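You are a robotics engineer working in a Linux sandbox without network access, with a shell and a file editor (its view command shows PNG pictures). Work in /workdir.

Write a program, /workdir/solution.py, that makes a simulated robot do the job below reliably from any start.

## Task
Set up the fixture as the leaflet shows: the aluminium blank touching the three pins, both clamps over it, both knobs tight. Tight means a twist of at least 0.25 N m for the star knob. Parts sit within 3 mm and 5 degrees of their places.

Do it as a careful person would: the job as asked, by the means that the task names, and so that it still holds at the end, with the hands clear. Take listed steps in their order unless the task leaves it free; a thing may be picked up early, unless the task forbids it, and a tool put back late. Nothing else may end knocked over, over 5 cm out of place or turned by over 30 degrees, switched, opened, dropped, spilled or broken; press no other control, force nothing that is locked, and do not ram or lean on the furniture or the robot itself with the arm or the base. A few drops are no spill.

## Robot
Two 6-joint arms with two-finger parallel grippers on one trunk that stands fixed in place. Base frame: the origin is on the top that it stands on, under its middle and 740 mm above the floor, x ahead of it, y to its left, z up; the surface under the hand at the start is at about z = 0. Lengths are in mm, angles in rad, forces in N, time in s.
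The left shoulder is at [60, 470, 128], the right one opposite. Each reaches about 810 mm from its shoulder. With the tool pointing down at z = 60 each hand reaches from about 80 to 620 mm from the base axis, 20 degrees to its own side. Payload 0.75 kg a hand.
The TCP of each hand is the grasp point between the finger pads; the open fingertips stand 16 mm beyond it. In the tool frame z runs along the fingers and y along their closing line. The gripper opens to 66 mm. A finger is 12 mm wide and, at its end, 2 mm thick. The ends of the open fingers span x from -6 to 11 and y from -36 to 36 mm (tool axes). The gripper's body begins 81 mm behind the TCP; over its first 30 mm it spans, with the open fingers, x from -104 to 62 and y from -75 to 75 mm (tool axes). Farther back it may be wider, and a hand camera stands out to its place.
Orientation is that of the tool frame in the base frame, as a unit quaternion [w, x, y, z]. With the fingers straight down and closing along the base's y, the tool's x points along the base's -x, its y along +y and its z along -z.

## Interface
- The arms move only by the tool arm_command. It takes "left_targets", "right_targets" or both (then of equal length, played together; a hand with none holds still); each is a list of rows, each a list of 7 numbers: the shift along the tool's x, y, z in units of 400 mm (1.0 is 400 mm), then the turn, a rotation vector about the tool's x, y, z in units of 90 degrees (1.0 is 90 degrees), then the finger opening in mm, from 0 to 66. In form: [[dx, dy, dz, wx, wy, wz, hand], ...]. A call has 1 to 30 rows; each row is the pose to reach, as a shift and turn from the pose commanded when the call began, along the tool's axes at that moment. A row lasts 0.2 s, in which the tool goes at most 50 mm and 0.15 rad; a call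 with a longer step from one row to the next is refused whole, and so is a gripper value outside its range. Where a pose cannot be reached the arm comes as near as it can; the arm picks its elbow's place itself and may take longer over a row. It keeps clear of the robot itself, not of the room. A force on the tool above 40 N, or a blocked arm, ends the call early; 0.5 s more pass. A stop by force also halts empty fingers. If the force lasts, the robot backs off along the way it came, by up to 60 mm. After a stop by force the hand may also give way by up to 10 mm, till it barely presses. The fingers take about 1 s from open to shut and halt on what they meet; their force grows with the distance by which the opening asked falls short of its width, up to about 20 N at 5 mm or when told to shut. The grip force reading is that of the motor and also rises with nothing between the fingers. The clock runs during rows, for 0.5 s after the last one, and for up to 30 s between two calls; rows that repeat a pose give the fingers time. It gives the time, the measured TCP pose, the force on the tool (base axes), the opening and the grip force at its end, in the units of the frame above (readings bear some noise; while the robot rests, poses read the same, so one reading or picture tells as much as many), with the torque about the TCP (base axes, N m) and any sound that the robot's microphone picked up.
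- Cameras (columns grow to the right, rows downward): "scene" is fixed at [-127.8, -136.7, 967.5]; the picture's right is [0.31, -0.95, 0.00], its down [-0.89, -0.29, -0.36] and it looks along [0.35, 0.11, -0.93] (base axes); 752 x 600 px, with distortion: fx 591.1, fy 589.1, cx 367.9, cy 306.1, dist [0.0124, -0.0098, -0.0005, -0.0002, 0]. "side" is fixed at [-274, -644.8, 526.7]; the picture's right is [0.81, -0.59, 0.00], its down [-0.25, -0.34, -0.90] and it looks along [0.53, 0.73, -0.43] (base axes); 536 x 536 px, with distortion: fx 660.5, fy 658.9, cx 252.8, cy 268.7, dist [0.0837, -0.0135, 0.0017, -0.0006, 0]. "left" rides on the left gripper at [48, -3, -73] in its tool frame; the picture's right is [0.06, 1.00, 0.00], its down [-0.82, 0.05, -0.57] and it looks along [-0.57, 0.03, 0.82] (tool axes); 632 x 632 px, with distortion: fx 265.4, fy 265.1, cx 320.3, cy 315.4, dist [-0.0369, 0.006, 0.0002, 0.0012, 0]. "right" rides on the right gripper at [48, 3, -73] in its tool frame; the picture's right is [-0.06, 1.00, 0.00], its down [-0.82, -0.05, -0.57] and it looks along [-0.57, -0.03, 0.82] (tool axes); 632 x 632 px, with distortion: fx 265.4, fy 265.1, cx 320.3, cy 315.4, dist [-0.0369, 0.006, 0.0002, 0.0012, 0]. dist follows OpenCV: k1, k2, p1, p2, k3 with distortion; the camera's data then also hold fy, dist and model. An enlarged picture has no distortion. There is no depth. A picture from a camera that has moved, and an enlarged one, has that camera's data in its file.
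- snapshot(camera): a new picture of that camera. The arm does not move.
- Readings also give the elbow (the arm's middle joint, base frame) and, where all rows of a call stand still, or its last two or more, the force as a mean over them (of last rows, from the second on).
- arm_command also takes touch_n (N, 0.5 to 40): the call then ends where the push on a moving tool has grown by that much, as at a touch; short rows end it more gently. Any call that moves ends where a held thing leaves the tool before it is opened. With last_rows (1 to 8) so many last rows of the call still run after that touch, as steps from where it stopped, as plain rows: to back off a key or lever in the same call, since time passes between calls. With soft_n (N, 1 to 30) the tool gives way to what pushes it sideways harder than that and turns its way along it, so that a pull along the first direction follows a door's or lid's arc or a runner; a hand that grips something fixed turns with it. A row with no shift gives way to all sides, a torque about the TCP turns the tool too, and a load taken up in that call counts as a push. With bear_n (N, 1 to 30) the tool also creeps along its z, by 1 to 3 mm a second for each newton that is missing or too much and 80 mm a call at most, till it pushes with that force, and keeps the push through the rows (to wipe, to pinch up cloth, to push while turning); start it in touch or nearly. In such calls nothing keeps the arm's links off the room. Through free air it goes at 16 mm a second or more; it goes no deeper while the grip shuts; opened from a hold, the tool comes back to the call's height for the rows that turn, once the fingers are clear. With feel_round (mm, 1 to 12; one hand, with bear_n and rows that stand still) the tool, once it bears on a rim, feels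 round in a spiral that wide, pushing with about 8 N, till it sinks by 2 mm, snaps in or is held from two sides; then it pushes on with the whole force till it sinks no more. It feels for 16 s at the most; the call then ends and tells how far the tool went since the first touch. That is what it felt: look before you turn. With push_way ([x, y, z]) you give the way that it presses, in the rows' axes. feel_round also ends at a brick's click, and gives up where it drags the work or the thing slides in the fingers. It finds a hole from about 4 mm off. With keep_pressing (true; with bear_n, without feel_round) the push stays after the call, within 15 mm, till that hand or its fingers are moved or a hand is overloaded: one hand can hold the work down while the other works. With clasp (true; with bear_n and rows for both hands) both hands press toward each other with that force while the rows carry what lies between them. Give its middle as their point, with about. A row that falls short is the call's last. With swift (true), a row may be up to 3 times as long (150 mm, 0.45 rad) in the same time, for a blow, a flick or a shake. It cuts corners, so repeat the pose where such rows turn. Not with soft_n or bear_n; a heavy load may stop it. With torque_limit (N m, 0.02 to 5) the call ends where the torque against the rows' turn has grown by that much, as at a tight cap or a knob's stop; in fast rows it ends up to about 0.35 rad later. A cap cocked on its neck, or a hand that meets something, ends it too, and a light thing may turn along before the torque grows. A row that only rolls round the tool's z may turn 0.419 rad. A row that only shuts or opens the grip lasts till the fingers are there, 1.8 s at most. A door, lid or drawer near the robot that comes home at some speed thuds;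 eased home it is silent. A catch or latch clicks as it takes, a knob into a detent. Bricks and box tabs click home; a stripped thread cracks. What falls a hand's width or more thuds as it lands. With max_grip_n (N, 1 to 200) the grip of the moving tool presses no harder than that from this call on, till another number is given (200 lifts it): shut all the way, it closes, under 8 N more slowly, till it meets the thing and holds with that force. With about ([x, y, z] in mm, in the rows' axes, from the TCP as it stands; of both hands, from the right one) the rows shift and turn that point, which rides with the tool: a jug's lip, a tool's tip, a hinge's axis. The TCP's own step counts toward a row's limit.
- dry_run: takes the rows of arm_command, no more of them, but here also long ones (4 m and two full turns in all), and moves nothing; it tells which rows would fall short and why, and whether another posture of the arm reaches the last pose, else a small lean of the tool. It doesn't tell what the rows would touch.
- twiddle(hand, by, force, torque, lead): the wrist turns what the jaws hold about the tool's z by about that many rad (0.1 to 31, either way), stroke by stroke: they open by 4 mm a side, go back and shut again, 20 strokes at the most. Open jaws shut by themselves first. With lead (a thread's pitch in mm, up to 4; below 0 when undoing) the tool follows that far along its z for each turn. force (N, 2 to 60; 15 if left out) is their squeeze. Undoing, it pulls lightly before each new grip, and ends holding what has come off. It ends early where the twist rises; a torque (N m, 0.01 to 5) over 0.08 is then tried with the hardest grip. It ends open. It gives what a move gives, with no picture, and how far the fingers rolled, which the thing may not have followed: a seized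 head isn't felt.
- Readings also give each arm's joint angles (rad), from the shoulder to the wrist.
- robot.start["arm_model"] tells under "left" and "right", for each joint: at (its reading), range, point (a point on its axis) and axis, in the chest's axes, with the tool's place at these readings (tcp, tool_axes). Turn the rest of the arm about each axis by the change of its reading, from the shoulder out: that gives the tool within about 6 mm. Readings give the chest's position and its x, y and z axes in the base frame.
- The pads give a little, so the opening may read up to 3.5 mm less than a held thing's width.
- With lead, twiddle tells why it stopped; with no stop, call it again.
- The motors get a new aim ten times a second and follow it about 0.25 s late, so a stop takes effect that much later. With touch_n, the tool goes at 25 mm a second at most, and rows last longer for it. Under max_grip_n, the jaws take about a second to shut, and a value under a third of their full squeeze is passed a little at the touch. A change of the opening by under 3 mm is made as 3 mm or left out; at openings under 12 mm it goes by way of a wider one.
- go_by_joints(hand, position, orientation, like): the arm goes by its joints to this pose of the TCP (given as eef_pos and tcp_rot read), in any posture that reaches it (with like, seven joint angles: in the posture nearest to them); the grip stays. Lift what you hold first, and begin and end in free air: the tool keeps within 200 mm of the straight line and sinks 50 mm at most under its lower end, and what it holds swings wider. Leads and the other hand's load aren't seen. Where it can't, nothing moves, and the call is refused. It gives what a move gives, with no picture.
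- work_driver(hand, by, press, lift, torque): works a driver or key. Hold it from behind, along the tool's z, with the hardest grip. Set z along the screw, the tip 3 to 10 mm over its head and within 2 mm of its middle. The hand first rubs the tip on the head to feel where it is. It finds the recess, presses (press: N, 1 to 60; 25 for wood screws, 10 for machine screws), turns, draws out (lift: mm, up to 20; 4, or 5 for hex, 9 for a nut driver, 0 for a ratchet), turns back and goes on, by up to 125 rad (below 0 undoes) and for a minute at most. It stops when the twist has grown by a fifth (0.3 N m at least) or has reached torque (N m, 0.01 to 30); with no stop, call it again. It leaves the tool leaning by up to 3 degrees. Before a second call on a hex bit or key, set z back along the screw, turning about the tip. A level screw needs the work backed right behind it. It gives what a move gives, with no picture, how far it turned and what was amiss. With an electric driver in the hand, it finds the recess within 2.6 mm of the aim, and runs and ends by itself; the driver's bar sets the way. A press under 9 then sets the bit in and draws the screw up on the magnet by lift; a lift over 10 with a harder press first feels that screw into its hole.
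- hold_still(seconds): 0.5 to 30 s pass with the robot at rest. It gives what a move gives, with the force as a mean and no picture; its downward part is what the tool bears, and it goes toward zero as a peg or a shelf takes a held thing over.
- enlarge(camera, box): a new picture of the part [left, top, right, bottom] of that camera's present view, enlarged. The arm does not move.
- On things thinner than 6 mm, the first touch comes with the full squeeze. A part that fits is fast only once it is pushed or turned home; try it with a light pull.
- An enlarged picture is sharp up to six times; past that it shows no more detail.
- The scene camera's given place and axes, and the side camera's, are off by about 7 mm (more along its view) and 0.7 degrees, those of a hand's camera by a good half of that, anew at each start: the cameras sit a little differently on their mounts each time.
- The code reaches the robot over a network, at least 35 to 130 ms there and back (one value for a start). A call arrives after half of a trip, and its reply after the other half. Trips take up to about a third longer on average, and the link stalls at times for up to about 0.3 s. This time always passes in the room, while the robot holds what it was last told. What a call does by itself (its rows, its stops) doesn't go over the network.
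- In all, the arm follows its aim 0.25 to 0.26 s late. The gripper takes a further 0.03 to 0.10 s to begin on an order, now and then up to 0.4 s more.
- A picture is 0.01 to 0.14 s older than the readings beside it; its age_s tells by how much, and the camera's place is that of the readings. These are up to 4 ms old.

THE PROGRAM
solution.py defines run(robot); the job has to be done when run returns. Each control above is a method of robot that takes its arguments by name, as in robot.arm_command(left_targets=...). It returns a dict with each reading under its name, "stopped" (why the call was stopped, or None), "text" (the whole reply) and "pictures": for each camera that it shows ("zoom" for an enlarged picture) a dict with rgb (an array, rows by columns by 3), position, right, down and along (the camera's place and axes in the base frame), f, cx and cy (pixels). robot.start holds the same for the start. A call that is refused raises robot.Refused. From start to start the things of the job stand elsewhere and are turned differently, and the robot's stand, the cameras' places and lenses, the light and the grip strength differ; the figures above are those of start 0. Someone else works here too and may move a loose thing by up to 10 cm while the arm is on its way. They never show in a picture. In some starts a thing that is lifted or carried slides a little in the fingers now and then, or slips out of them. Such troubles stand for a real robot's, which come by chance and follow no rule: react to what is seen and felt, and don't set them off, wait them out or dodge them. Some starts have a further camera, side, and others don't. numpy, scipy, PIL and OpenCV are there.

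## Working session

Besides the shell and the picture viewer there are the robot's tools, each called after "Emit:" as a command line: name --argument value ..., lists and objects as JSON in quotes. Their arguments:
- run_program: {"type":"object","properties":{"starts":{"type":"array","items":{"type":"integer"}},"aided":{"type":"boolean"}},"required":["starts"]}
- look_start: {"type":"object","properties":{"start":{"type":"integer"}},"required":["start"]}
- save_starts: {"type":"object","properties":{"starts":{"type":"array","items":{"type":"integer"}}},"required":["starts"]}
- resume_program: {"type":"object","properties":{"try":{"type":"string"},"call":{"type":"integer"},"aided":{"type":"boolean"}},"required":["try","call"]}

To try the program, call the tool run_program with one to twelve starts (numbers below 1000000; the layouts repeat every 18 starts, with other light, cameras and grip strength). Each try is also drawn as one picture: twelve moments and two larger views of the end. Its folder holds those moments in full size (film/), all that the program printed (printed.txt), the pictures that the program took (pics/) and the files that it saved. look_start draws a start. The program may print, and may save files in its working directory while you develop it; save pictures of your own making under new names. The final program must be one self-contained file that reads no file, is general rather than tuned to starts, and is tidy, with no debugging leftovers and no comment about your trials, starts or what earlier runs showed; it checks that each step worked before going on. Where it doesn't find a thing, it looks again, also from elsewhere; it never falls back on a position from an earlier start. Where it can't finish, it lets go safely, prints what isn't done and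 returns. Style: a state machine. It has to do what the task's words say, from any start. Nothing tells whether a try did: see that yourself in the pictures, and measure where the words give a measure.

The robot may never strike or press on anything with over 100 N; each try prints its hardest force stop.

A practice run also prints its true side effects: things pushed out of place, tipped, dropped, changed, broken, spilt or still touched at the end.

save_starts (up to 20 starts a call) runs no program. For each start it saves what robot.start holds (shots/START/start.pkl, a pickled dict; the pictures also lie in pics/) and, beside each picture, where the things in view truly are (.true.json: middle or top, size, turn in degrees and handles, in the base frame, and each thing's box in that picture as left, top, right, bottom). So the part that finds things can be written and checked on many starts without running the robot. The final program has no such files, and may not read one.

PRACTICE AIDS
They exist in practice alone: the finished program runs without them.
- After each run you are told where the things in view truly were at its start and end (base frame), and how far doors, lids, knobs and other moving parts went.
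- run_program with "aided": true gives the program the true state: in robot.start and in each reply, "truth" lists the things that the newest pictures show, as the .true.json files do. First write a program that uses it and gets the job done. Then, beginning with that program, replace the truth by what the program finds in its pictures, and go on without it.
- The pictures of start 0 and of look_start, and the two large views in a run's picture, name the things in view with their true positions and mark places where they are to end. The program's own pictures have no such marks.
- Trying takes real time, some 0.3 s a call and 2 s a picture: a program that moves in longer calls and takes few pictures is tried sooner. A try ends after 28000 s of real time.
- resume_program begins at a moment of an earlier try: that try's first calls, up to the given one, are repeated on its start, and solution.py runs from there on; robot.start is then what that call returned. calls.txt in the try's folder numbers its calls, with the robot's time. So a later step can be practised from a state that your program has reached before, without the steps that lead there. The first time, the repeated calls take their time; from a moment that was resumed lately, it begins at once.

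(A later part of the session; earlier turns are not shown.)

Emit:
run_program --starts '[0]' --aided true

```text
start 0: the program ran to its end; ended at 22 s after 22 calls; force stops 0; side effects: none; picture: runs/003_start0/film.png
truly, at the start (base frame, mm): fixture plate middle [238.0, 61.0, 32.0], turned -34.0 degrees; locating pin middle [200.0, 271.0, 19.0], turned 104.0 degrees; locating pin middle [485.0, 238.0, 19.0], turned 165.0 degrees; locating pin middle [440.0, 218.0, 19.0], turned 159.0 degrees; aluminium blank middle [423.0, 89.0, 10.0], turned -107.0 degrees; strap clamp middle [402.0, -211.0, 7.0], turned 86.0 degrees; strap clamp middle [128.0, -132.0, 7.0], turned -67.0 degrees; star knob middle [453.0, -90.0, 11.0], turned -30.0 degrees; star knob middle [320.0, -271.0, 11.0], turned 33.0 degrees; clamp rest middle [275.0, -145.0, 14.0], turned -90.0 degrees; pin rack middle [248.0, 260.0, 9.0], turned -90.0 degrees; fixture leaflet middle [608.0, 19.0, 133.0], turned -90.0 degrees; brass thumb nut middle [328.0, 480.0, 8.0], turned -90.0 degrees; flanged bush middle [248.0, 480.0, 11.0], turned -90.0 degrees
truly, at the end (base frame, mm): fixture plate middle [238.0, 61.0, 32.0], turned -34.0 degrees; locating pin middle [200.0, 271.0, 19.0], turned 104.0 degrees; locating pin middle [485.0, 238.0, 19.0], turned 165.0 degrees; locating pin middle [440.0, 218.0, 19.0], turned 159.0 degrees; aluminium blank middle [423.0, 89.0, 10.0], turned -107.0 degrees; strap clamp middle [402.0, -211.0, 7.0], turned 86.0 degrees; strap clamp middle [128.0, -132.0, 7.0], turned -67.0 degrees; star knob middle [453.0, -90.0, 11.0], turned -30.0 degrees; star knob middle [320.0, -271.0, 11.0], turned 33.0 degrees; clamp rest middle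 [275.0, -145.0, 14.0], turned -90.0 degrees; flanged bush middle [248.0, 480.0, 11.0], turned -90.0 degrees; brass thumb nut middle [328.0, 480.0, 8.0], turned -90.0 degrees; fixture leaflet middle [608.0, 19.0, 133.0], turned -90.0 degrees; pin rack middle [248.0, 260.0, 9.0], turned -90.0 degrees; steel roller middle [268.0, 561.0, 20.0], turned -90.0 degrees; brass thumb nut middle [338.0, 545.0, 8.0], turned -90.0 degrees
 got [269.4, 48.6, 129.8] [-0.34 -0.23  0.23] [-5.7, -13.0, -3.7] None []
taken
right cmd [ 400. -211.  100.] got [399.9, -209.6, 95.1] [ 0.    0.34 -0.23] [7.2, 5.9, -0.6] None []
right cmd [ 400. -211.   60.] got [400.2, -209.3, 64.3] [ 0.69 -0.57 -0.23] [0.6, 0.5, 2.4] None []
[{'name': 'fixture plate', 'centre': [238.0, 61.0, 32.0], 'size': [204.0, 146.0, 64.0], 'yaw': -34.0, 'tilt': 0, 'foot_top_z': [0.0, 64.0]}, {'name': 'locating pin', 'centre': [200.0, 271.0, 19.0], 'size': [16.0, 16.0, 37.0], 'yaw': 104.0, 'tilt': 0, 'foot_top_z': [0.0, 37.0]}, {'name': 'locating pin', 'centre': [485.0, 238.0, 19.0], 'size': [16.0, 16.0, 37.0], 'yaw': 165.0, 'tilt': 0, 'foot_top_z': [0.0, 37.0]}, {'name': 'locating pin', 'centre': [440.0, 218.0, 19.0], 'size': [16.0, 16.0, 37.0], 'yaw': 159.0, 'tilt': 0, 'foot_top_z': [0.0, 37.0]}, {'name': 'aluminium blank', 'centre': [423.0, 89.0, 10.0], 'size': [108.0, 52.0, 20.0], 'yaw': -107.0, 'tilt': 0, 'foot_top_z': [0.0, 20.0]}, {'name': 'strap clamp', 'centre': [402.0, -211.0, 7.0], 'size': [24.0, 70.0, 32.0], 'yaw': 86.0, 'tilt': 18, 'foot_top_z': [-19.0, 34.0]}, {'name': 'strap clamp', 'centre': [128.0, -132.0, 7.0], 'size': [24.0, 70.0, 32.0], 'yaw': -67.0, 'tilt': 18, 'foot_top_z': [-19.0, 34.0]}, {'name': 'star knob', 'centre': [453.0, -90.0, 11.0], 'size': [38.0, 34.0, 22.0], 'yaw': -30.0, 'tilt': 0, 'foot_top_z':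 [0.0, 22.0]}, {'name': 'star knob', 'centre': [320.0, -271.0, 11.0], 'size': [38.0, 34.0, 22.0], 'yaw': 33.0, 'tilt': 0, 'foot_top_z': [0.0, 22.0]}, {'name': 'clamp rest', 'centre': [275.0, -145.0, 14.0], 'size': [104.0, 88.0, 28.0], 'yaw': -90.0, 'tilt': 0, 'foot_top_z': [0.0, 28.0]}, {'name': 'flanged bush', 'centre': [248.0, 480.0, 11.0], 'size': [33.0, 33.0, 21.0], 'yaw': -90.0, 'tilt': 0, 'foot_top_z': [0.0, 21.0]}, {'name': 'brass thumb nut', 'centre': [328.0, 480.0, 8.0], 'size': [24.0, 24.0, 15.0], 'yaw': -90.0, 'tilt': 0, 'foot_top_z': [0.0, 15.0]}, {'name': 'fixture leaflet', 'centre': [608.0, 19.0, 133.0], 'size': [420.0, 193.0, 265.0], 'yaw': -90.0, 'tilt': 0, 'foot_top_z': [0.0, 265.0]}, {'name': 'pin rack', 'centre': [248.0, 260.0, 9.0], 'size': [136.0, 40.0, 18.0], 'yaw': -90.0, 'tilt': 0, 'foot_top_z': [0.0, 18.0]}, {'name': 'steel roller', 'centre': [268.0, 561.0, 20.0], 'size': [12.0, 12.0, 22.0], 'yaw': -90.0, 'tilt': 0, 'foot_top_z': [9.0, 31.0]}, {'name': 'brass thumb nut', 'centre': [338.0, 545.0, 8.0], 'size': [24.0, 24.0, 15.0], 'yaw': -90.0, 'tilt': 0, 'foot_top_z': [0.0, 15.0]}]
```

```bash
cd /workdir; ls runs/003_start0 runs/003_start0/*/; cut -c1-400 runs/003_start0/printed.txt; cut -c1-200 runs/003_start0/calls.txt
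```

```text
runs/003_start0:
calls.txt
film
film.png
pics
printed.txt
solution.py

runs/003_start0/film/:
00_0s.png
01_0s.png
02_5s.png
03_5s.png
04_5s.png
05_5s.png
06_12s.png
07_12s.png
08_17s.png
09_17s.png
10_22s.png
11_22s.png

runs/003_start0/pics/:
000_left.json
000_left.png
000_right.json
000_right.png
000_scene.json
000_scene.png
000_side.json
000_side.png
004_scene.json
004_scene.png
005_zoom.json
005_zoom.png
006_zoom.json
006_zoom.png
007_zoom.json
007_zoom.png
008_zoom.json
008_zoom.png
009_zoom.json
009_zoom.png
010_zoom.json
010_zoom.png
011_zoom.json
011_zoom.png
012_zoom.json
012_zoom.png
013_zoom.json
013_zoom.png
014_zoom.json
014_zoom.png
018_right.json
018_right.png
021_right.json
021_right.png
025_right.json
025_right.png
left cmd [300. 400. 280.] got [297.5, 398.1, 280.6] [-0.46  0.11  0.23] [4.4, -2.1, 2.8] None []
time_s: 2.4
left_eef_pos: [297.5, 398.1, 280.6]
left_tcp_rot: [-0.001, -0.002, 1.0, -0.004]
left_force: [4.4, -2.1, 2.8]
left_mean force: [4.17, -1.92, 2.89]
left_moment: [0.09, 0.01, 0.06]
left_grip_width: 65.9
left_grasp_force: 0.0
left_joint angles: [0.286, -0.353, 0.0, 1.756, 0.01, 1.738, 0.29]
left_elbow: [13.9, 484.1, 430.0]
right_eef_pos: [318.2, -152.6, 271.0]
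right_tcp_rot: [-0.007, -0.004, 1.0, -0.007]
right_force: [-3.1, -1.9, -1.6]
right_mean force: [-2.05, -2.45, -2.18]
right_moment: [0.03, 0.0, 0.03]
right_grip_width: 65.9
right_grasp_force: 0.1
right_joint angles: [0.887, 0.204, 0.0, 1.161, 0.002, 1.796, 0.878]
right_elbow: [134.9, -377.1, 409.9]
left joints allow a turn about the tool's z of: [3.316, -2.618]
chest position: [0.0, 0.0, 128.0]
chest axes: [[1.0, 0.0, 0.0], [0.0, 1.0, 0.0], [0.0, 0.0, 1.0]]
['stopped', 'text', 'time_s', 'left_eef_pos', 'left_tcp_rot', 'left_force', 'left_mean force', 'left_moment', 'left_grip_width', 'left_grasp_force', 'left_joint angles', 'left_elbow', 'right_eef_pos', 'right_tcp_rot', 'right_force', 'right_mean force', 'right_moment', 'right_grip_width', 'right_grasp_force', 'right_joint angles', 'right_elbow', "left joints allow a turn about the tool's z of", 'ch
right cmd [ 300. -400.  280.] got [302.1, -399.1, 279.4] [0.57 0.23 0.  ] [4.1, 2.8, 2.8] None []
taken
2.79 times; it has an f, cx and cy of its own {'position': array([-127.8, -136.7,  967.5]), 'right': array([ 0.3103, -0.9506,  0.    ]), 'down': array([-0.8855, -0.289 , -0.3638]), 'along': array([ 0.3458,  0.1129, -0.9315]), 'f': 1648.7, 'cx': 216.9, 'cy': 853.4, 'age_s': 0.113, 'rgb': (599, 752, 3)}
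4.61 times; it has an f, cx and cy of its own {'position': array([-127.8, -136.7,  967.5]), 'right': array([ 0.3103, -0.9506,  0.    ]), 'down': array([-0.8855, -0.289 , -0.3638]), 'along': array([ 0.3458,  0.1129, -0.9315]), 'f': 2724.6, 'cx': 412.1, 'cy': 1089.2, 'age_s': 0.129, 'rgb': (599, 752, 3)}
4.60 times; it has an f, cx and cy of its own {'position': array([-127.8, -136.7,  967.5]), 'right': array([ 0.3103, -0.9506,  0.    ]), 'down': array([-0.8855, -0.289 , -0.3638]), 'along': array([ 0.3458,  0.1129, -0.9315]), 'f': 2721.1, 'cx': -93.5, 'cy': 996.1, 'age_s': 0.125, 'rgb': (599, 752, 3)}
4.26 times; it has an f, cx and cy of its own {'position': array([-127.8, -136.7,  967.5]), 'right': array([ 0.3103, -0.9506,  0.    ]), 'down': array([-0.8855, -0.289 , -0.3638]), 'along': array([ 0.3458,  0.1129, -0.9315]), 'f': 2520.9, 'cx': 580.0, 'cy': 368.2, 'age_s': 0.131, 'rgb': (599, 752, 3)}
4.98 times; it has an f, cx and cy of its own {'position': array([-127.8, -136.7,  967.5]), 'right': array([ 0.3103, -0.9506,  0.    ]), 'down': array([-0.8855, -0.289 , -0.3638]), 'along': array([ 0.3458,  0.1129, -0.9315]), 'f': 2941.9, 'cx': -106.9, 'cy': 429.7, 'age_s': 0.137, 'rgb': (599, 752, 3)}
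right cmd [400. -50. 200.] got [402.2, -51.3, 200.3] [0.   0.23 0.23] [-2.8, -3.0, -0.4] None []
right cmd [400. -50. 200.] got [401.1, -48.6, 191.4] [-0.77  0.64 -0.25] [4.1, 9.2, -0.8] None []
taken
right cmd [400. -50. 200.] got [399.2, -49.7, 201.1] [-0.11 -0.23 -0.34] [-5.4, -6.4, -2.2] None []
right cmd [270.  50. 130.] got [269.4, 48.6, 129.8] [-0.34 -0.23  0.23] [-5.7, -13.0, -3.7] None []
taken
right cmd [ 400. -211.  100.] got [399.9, -209.6, 95.1] [ 0.    0.34 -0.23] [7.2, 5.9, -0.6] None []
right cmd [ 400. -211.   60.] got [400.2, -209.3, 64.3] [ 0.69 -0.57 -0.23] [0.6, 0.5, 2.4] None []
[{'name': 'fixture plate', 'centre': [238.0, 61.0, 32.0], 'size': [204.0, 146.0, 64.0], 'yaw': -34.0, 'tilt': 0, 'foot_top_z': [0.0, 64.0]}, {'name': 'locating pin', 'centre': [200.0, 271.0, 19.0], 'size': [16.0, 16.0, 37.0], 'yaw': 104.0, 'tilt': 0, 'foot_top_z': [0.0, 37.0]}, {'name': 'locating pin', 'centre': [485.0, 238.0, 19.0], 'size': [16.0, 16.0, 37.0], 'yaw': 165.0, 'tilt': 0, 'foot_top_z
1 2.4 s arm_command
2 5.1 s arm_command
3 5.2 s snapshot
4 5.3 s enlarge
5 5.5 s enlarge
6 5.6 s enlarge
7 5.8 s enlarge
8 5.9 s enlarge
9 6.0 s enlarge
10 6.2 s enlarge
11 6.3 s enlarge
12 6.4 s enlarge
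13 6.5 s enlarge
14 9.9 s arm_command
15 12.4 s arm_command
16 12.5 s snapshot
17 15.1 s arm_command
18 17.3 s arm_command
19 17.5 s snapshot
20 20.3 s arm_command
21 21.8 s arm_command
22 21.9 s snapshot
```

View /workdir/runs/003_start0/film.png

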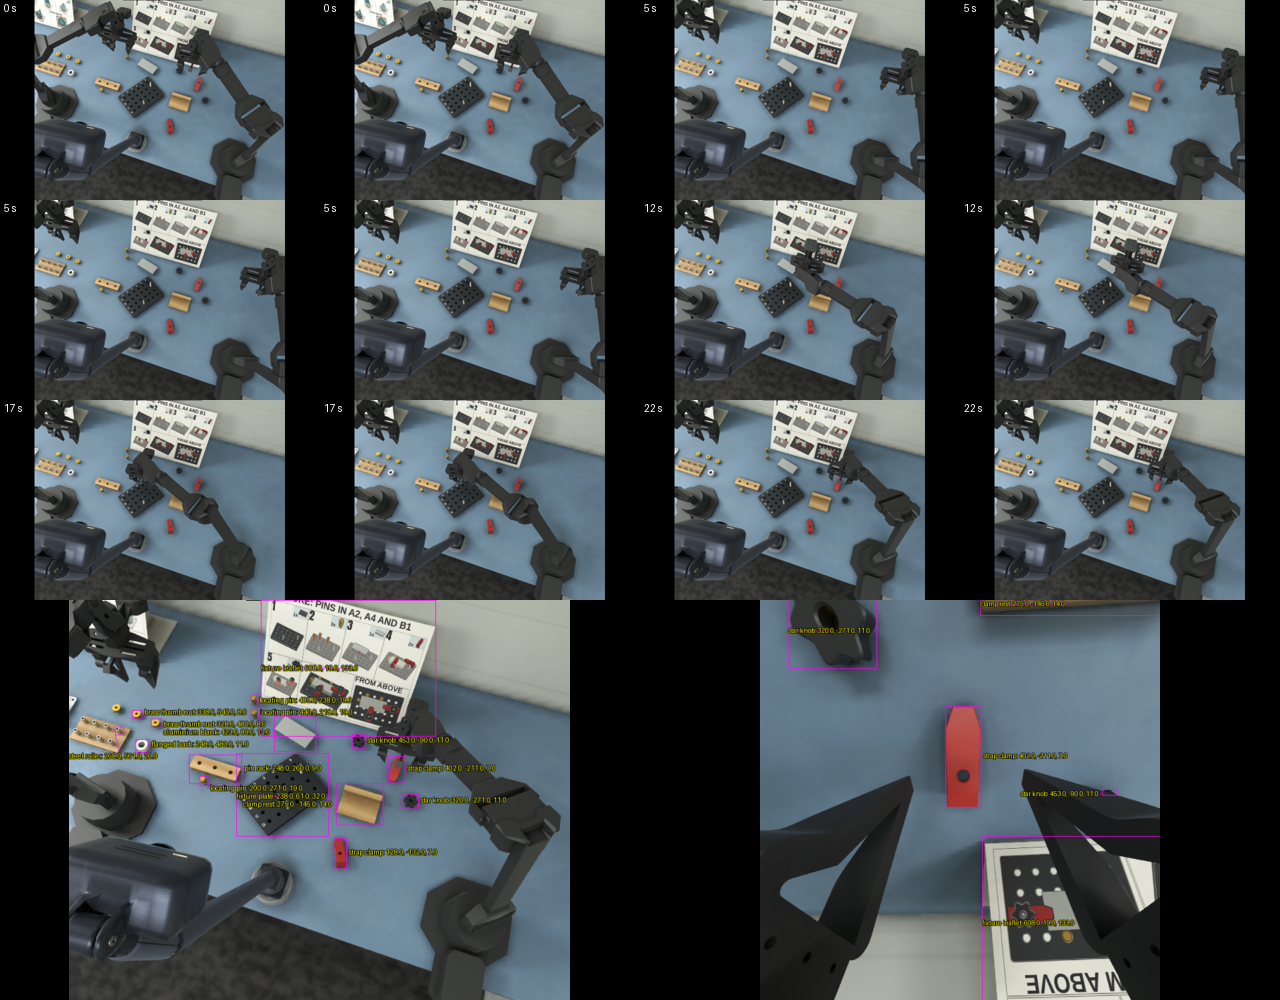

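```bash
cd /workdir; cat > tmp/grid.py <<'EOF'
import sys, cv2, numpy as np
def grid(files,out,cols=2,size=None):
    ims=[cv2.imread(f) if isinstance(f,str) else f for f in files]
    if size: ims=[cv2.resize(i,None,fx=size/max(i.shape[:2]),fy=size/max(i.shape[:2]),interpolation=cv2.INTER_AREA) for i in ims]
    h=max(i.shape[0] for i in ims);w=max(i.shape[1] for i in ims)
    rows=(len(ims)+cols-1)//cols
    o=np.zeros((rows*h,cols*w,3),np.uint8)
    for k,i in enumerate(ims):
        i=i.copy()
        if isinstance(files[k],str): cv2.putText(i,files[k].split('/')[-1][:-4],(5,18),0,0.55,(0,255,255),2)
        o[k//cols*h:k//cols*h+i.shape[0],k%cols*w:k%cols*w+i.shape[1]]=i
    cv2.imwrite(out,o)
if __name__=='__main__':
    grid(sys.argv[4:],sys.argv[1],int(sys.argv[2]),int(sys.argv[3]) or None)
EOF
P=runs/003_start0/pics; python3 tmp/grid.py tmp/a.png 2 0 $P/005_zoom.png $P/006_zoom.png $P/007_zoom.png $P/008_zoom.png; python3 tmp/grid.py tmp/b.png 3 0 $P/009_zoom.png $P/010_zoom.png $P/011_zoom.png $P/012_zoom.png $P/013_zoom.png $P/014_zoom.png; python3 tmp/grid.py tmp/c.png 3 0 $P/018_right.png $P/021_right.png $P/025_right.png
```

```text
(no output)
```

View /workdir/tmp/a.png

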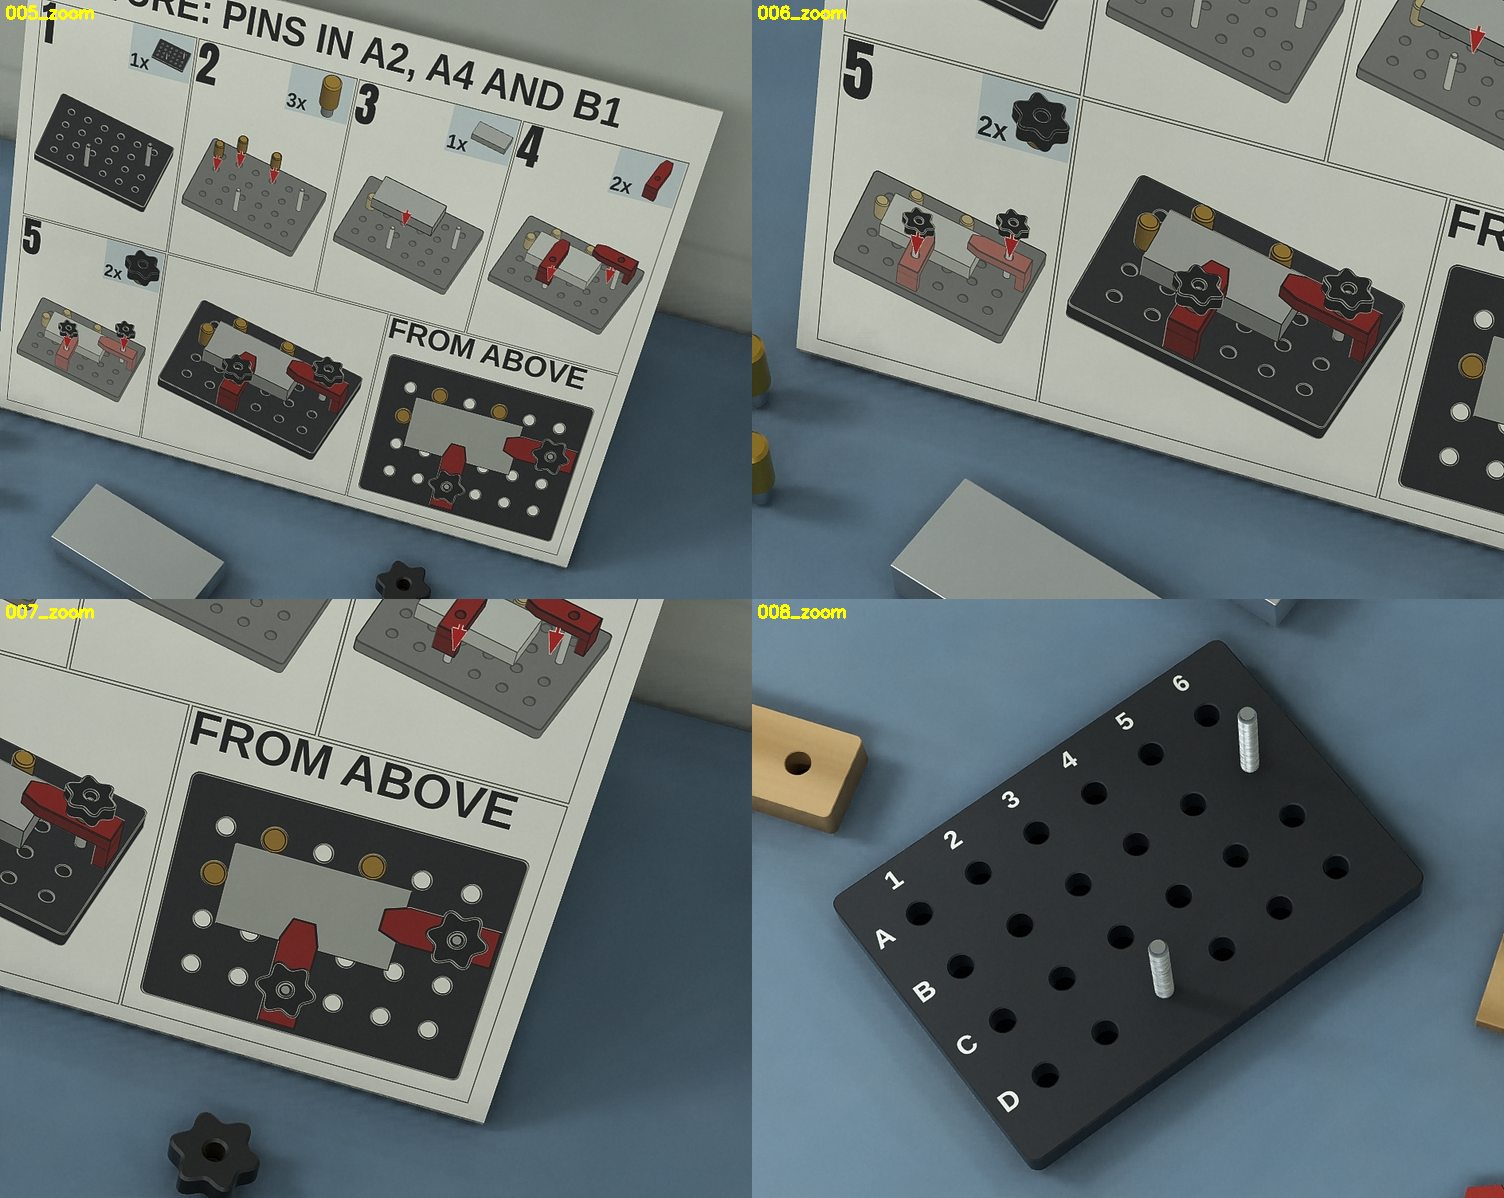

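View /workdir/tmp/b.png

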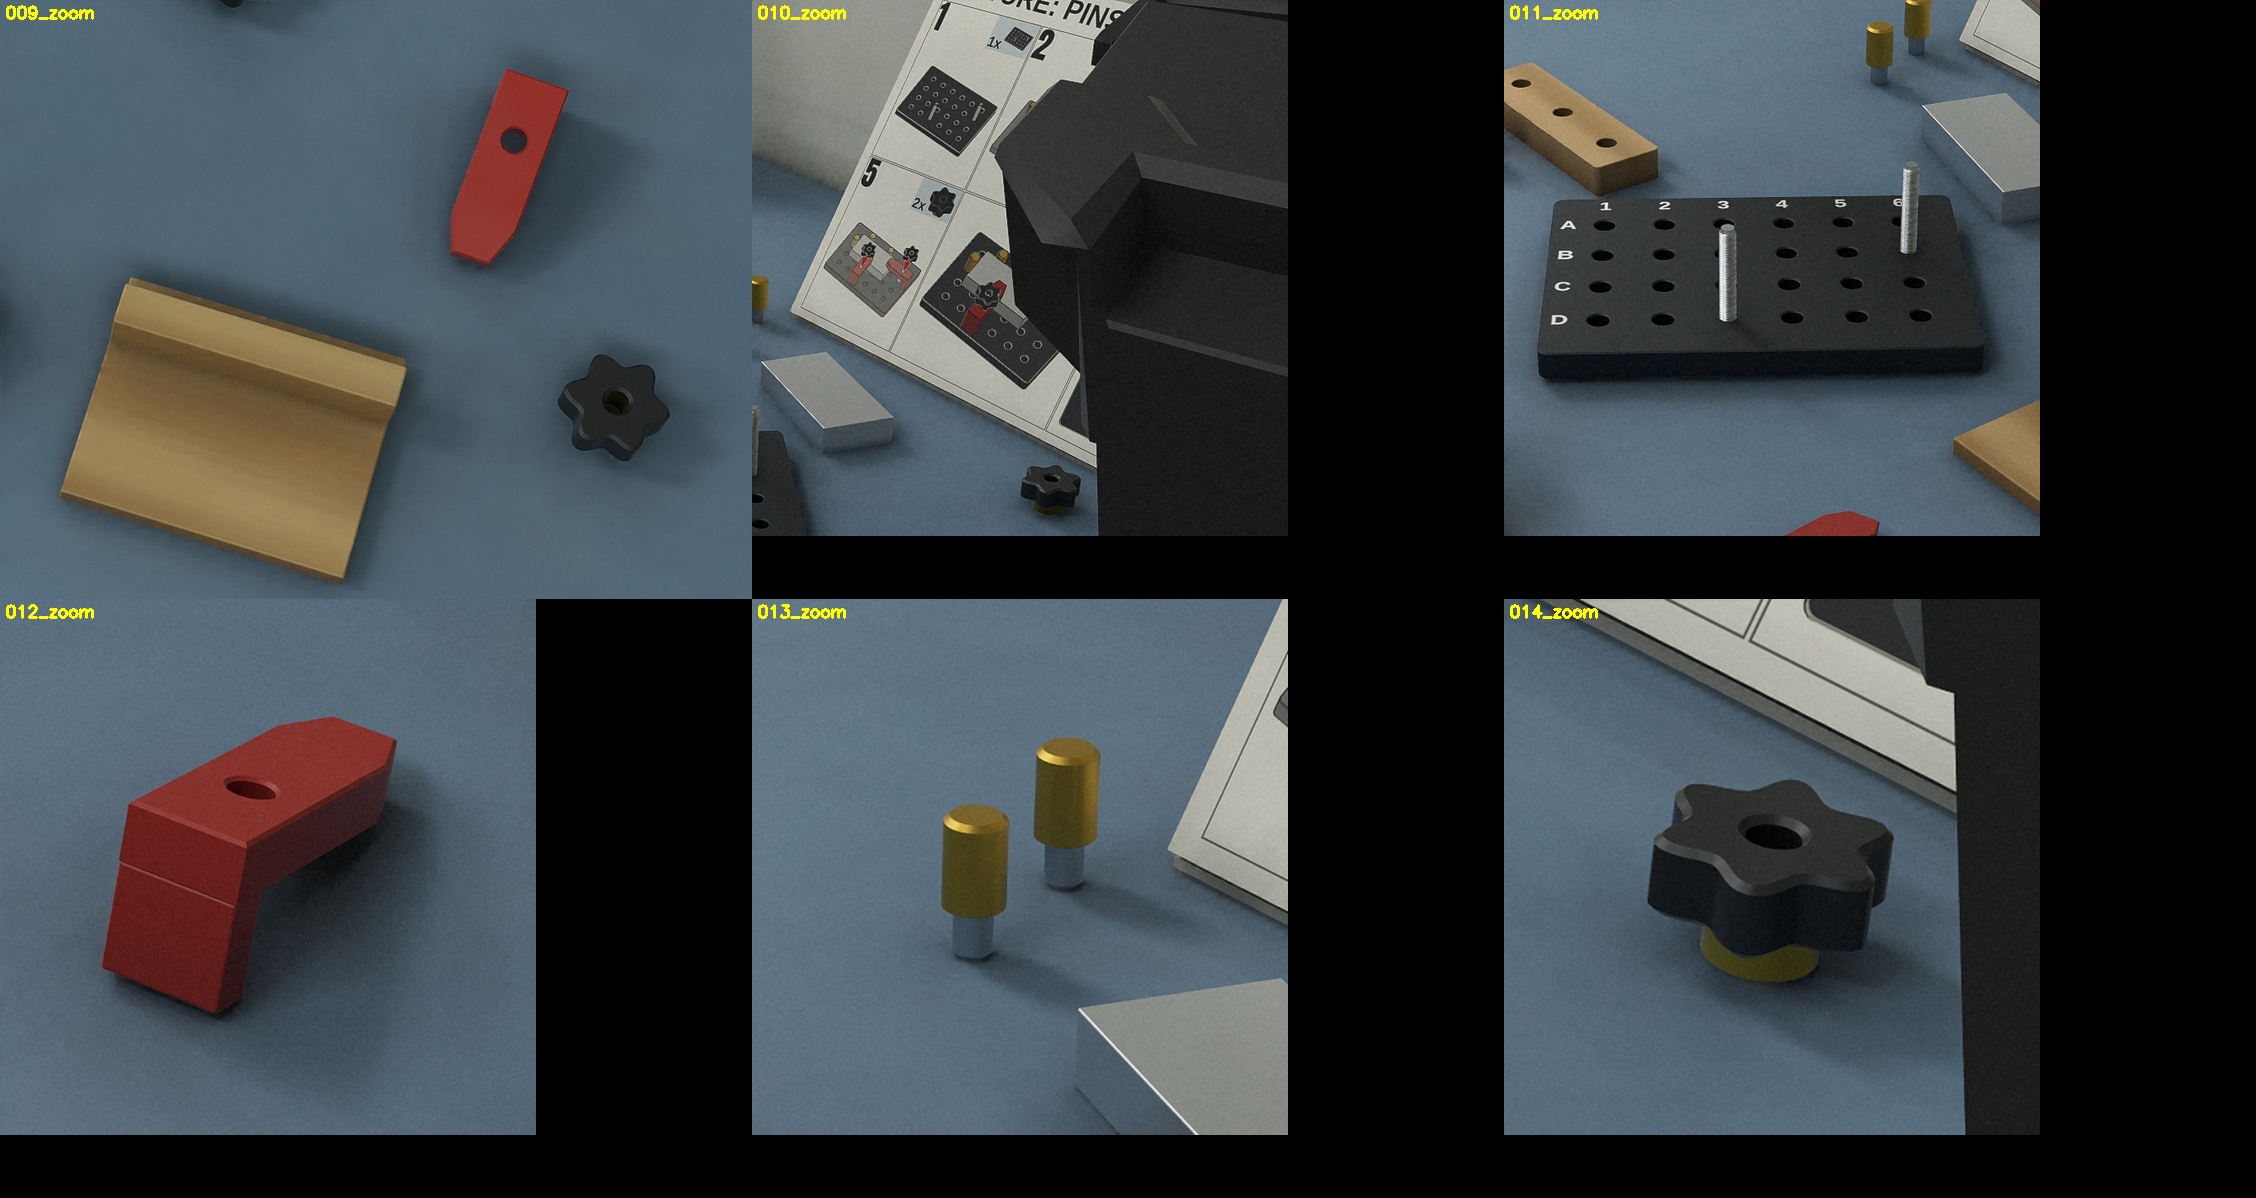

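View /workdir/tmp/c.png

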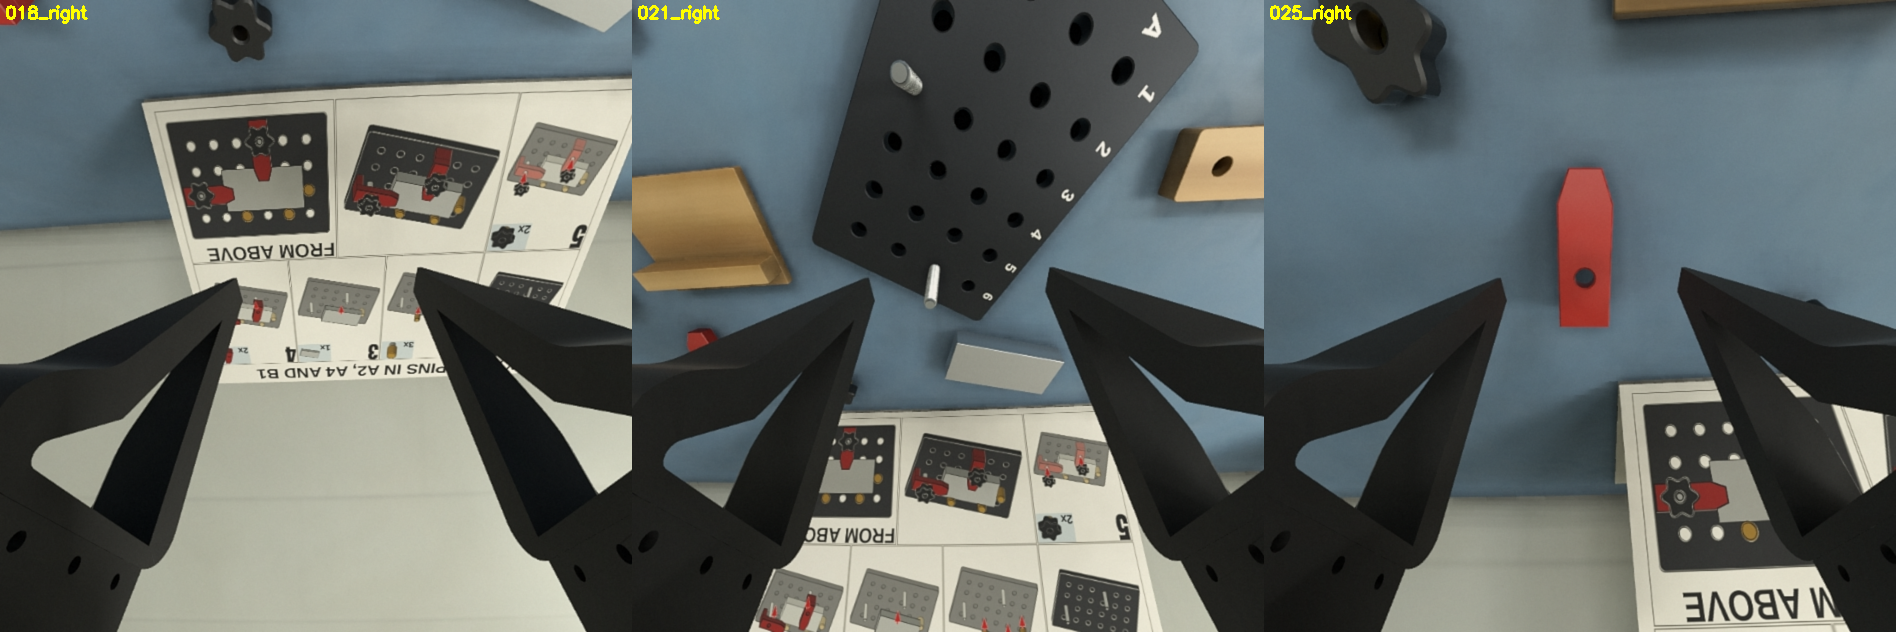

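```bash
cd /workdir; mkdir -p dev; cat > dev/base.py <<'EOF'
import numpy as np, pickle, cv2
from scipy.spatial.transform import Rotation as Rot

def qR(q): return Rot.from_quat([q[1],q[2],q[3],q[0]]).as_matrix()
def down(yaw, pitch=0.0, roll=0.0):
    R0=np.array([[-1,0,0],[0,1,0],[0,0,-1.]])
    return Rot.from_euler('z',yaw).as_matrix()@R0@Rot.from_euler('y',pitch).as_matrix()@Rot.from_euler('x',roll).as_matrix()
LOG=[]
class Rec:
    def __init__(s,r): s._r=r; s.start=r.start; s.Refused=r.Refused; LOG.append(('start',{},r.start,None))
    def __getattr__(s,n):
        f=getattr(s._r,n)
        def g(note=None,**kw):
            r=f(**kw); LOG.append((n,kw,r,note)); return r
        return g
def dump(): pickle.dump(LOG,open('log.pkl','wb'))
class Arm:
    def __init__(s,robot,h):
        s.r=robot;s.h=h;st=robot.start
        s.p=np.array(st[h+'_eef_pos']);s.R=qR(st[h+'_tcp_rot']);s.g=66
    def go(s,p,R,g=None,hold=2,step=35,**kw):
        if g is None: g=s.g
        p=np.array(p,float)
        d=s.R.T@(p-s.p); w=Rot.from_matrix(s.R.T@R).as_rotvec()
        n=int(max(1,np.ceil(np.linalg.norm(d)/step),np.ceil(np.linalg.norm(w)/0.13)))
        rows=[list(d*k/n/400)+list(w*k/n/(np.pi/2))+[g] for k in range(1,n+1)]
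        rows+= [rows[-1]]*hold
        r=s.r.arm_command(note=(s.h,p,R),**{s.h+'_targets':rows[:30]},**kw)
        s.p=p;s.R=R;s.g=g
        print(s.h,'cmd',p.round(1),'err',(r[s.h+'_eef_pos']-p).round(1),np.degrees(Rot.from_matrix(qR(r[s.h+'_tcp_rot'])@R.T).as_rotvec()).round(2),r.get(s.h+'_mean force',r[s.h+'_force']),r['stopped'])
        return r
EOF
cat dev/base.py > solution.py; cat >> solution.py <<'EOF'
def run(robot):
    robot=Rec(robot)
    A={'left':Arm(robot,'left'),'right':Arm(robot,'right')}
    pl=[t for t in robot.start['truth'] if t['name']=='fixture plate'][0]
    c=np.array(pl['centre'][:2]+[14.])
    park={'left':[300,400,280],'right':[300,-400,280]}
    for h in A: A[h].go(park[h],down(0))
    r=robot.snapshot(camera='scene')
    P=r['pictures']['scene']; v=c-P['position']; u=np.array([v@P['right'],v@P['down']])/(v@P['along'])*P['f']+[P['cx'],P['cy']]
    w=130*P['f']/(v@P['along'])
    robot.enlarge(camera='scene',box=[int(u[0]-w),int(u[1]-w),int(u[0]+w),int(u[1]+w)])
    rng=np.random.default_rng(1)
    for h,sg in (('left',1),('right',-1)):
        a=A[h]; sh=np.array([60,470*sg])
        d=c[:2]-sh; rad=np.arctan2(d[1],d[0])
        n=0
        while n<22:
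            yaw=rad+rng.uniform(-2.0,2.0); pitch=rng.uniform(-0.3,0.3)*(n%2); roll=rng.uniform(-.3,.3)*(n%2)
            R=down(yaw,pitch,roll); z=rng.uniform(100,220)
            cam_dir=R@np.array([-0.35,0,0.94]); cam=c+rng.uniform(-50,50,3)*[1,1,0]-cam_dir*(z+73-14)/abs(cam_dir[2])
            p=cam-R@np.array([48,0,-73.])
            wr=p-R[:,2]*200
            if np.linalg.norm(wr-[60,470*sg,128])>595 or p[0]>400 or np.hypot(p[0],p[1])<170: continue
            if np.linalg.norm(Rot.from_matrix(a.R.T@R).as_rotvec())>2.6: continue
            n+=1
            a.go(p,R); robot.snapshot(camera=h)
        a.go(a.p+[0,60*sg,60],down(rad))
        a.go(park[h],down(0))
    a=A['right']
    p0=np.array([300,-100,120.]); R=down(1.0)
    a.go(p0,R)
    for ax in range(3):
        for k in list(range(1,9))+list(range(7,-9,-1))+list(range(-7,1)):
            p=p0.copy(); p[ax]+=1.5*k; a.go(p,R)
    for k in range(3):
        r=robot.hold_still(seconds=3); print(r['right_eef_pos'],r['right_mean force'])
    dump()
EOF
```

```text
(no output)
```

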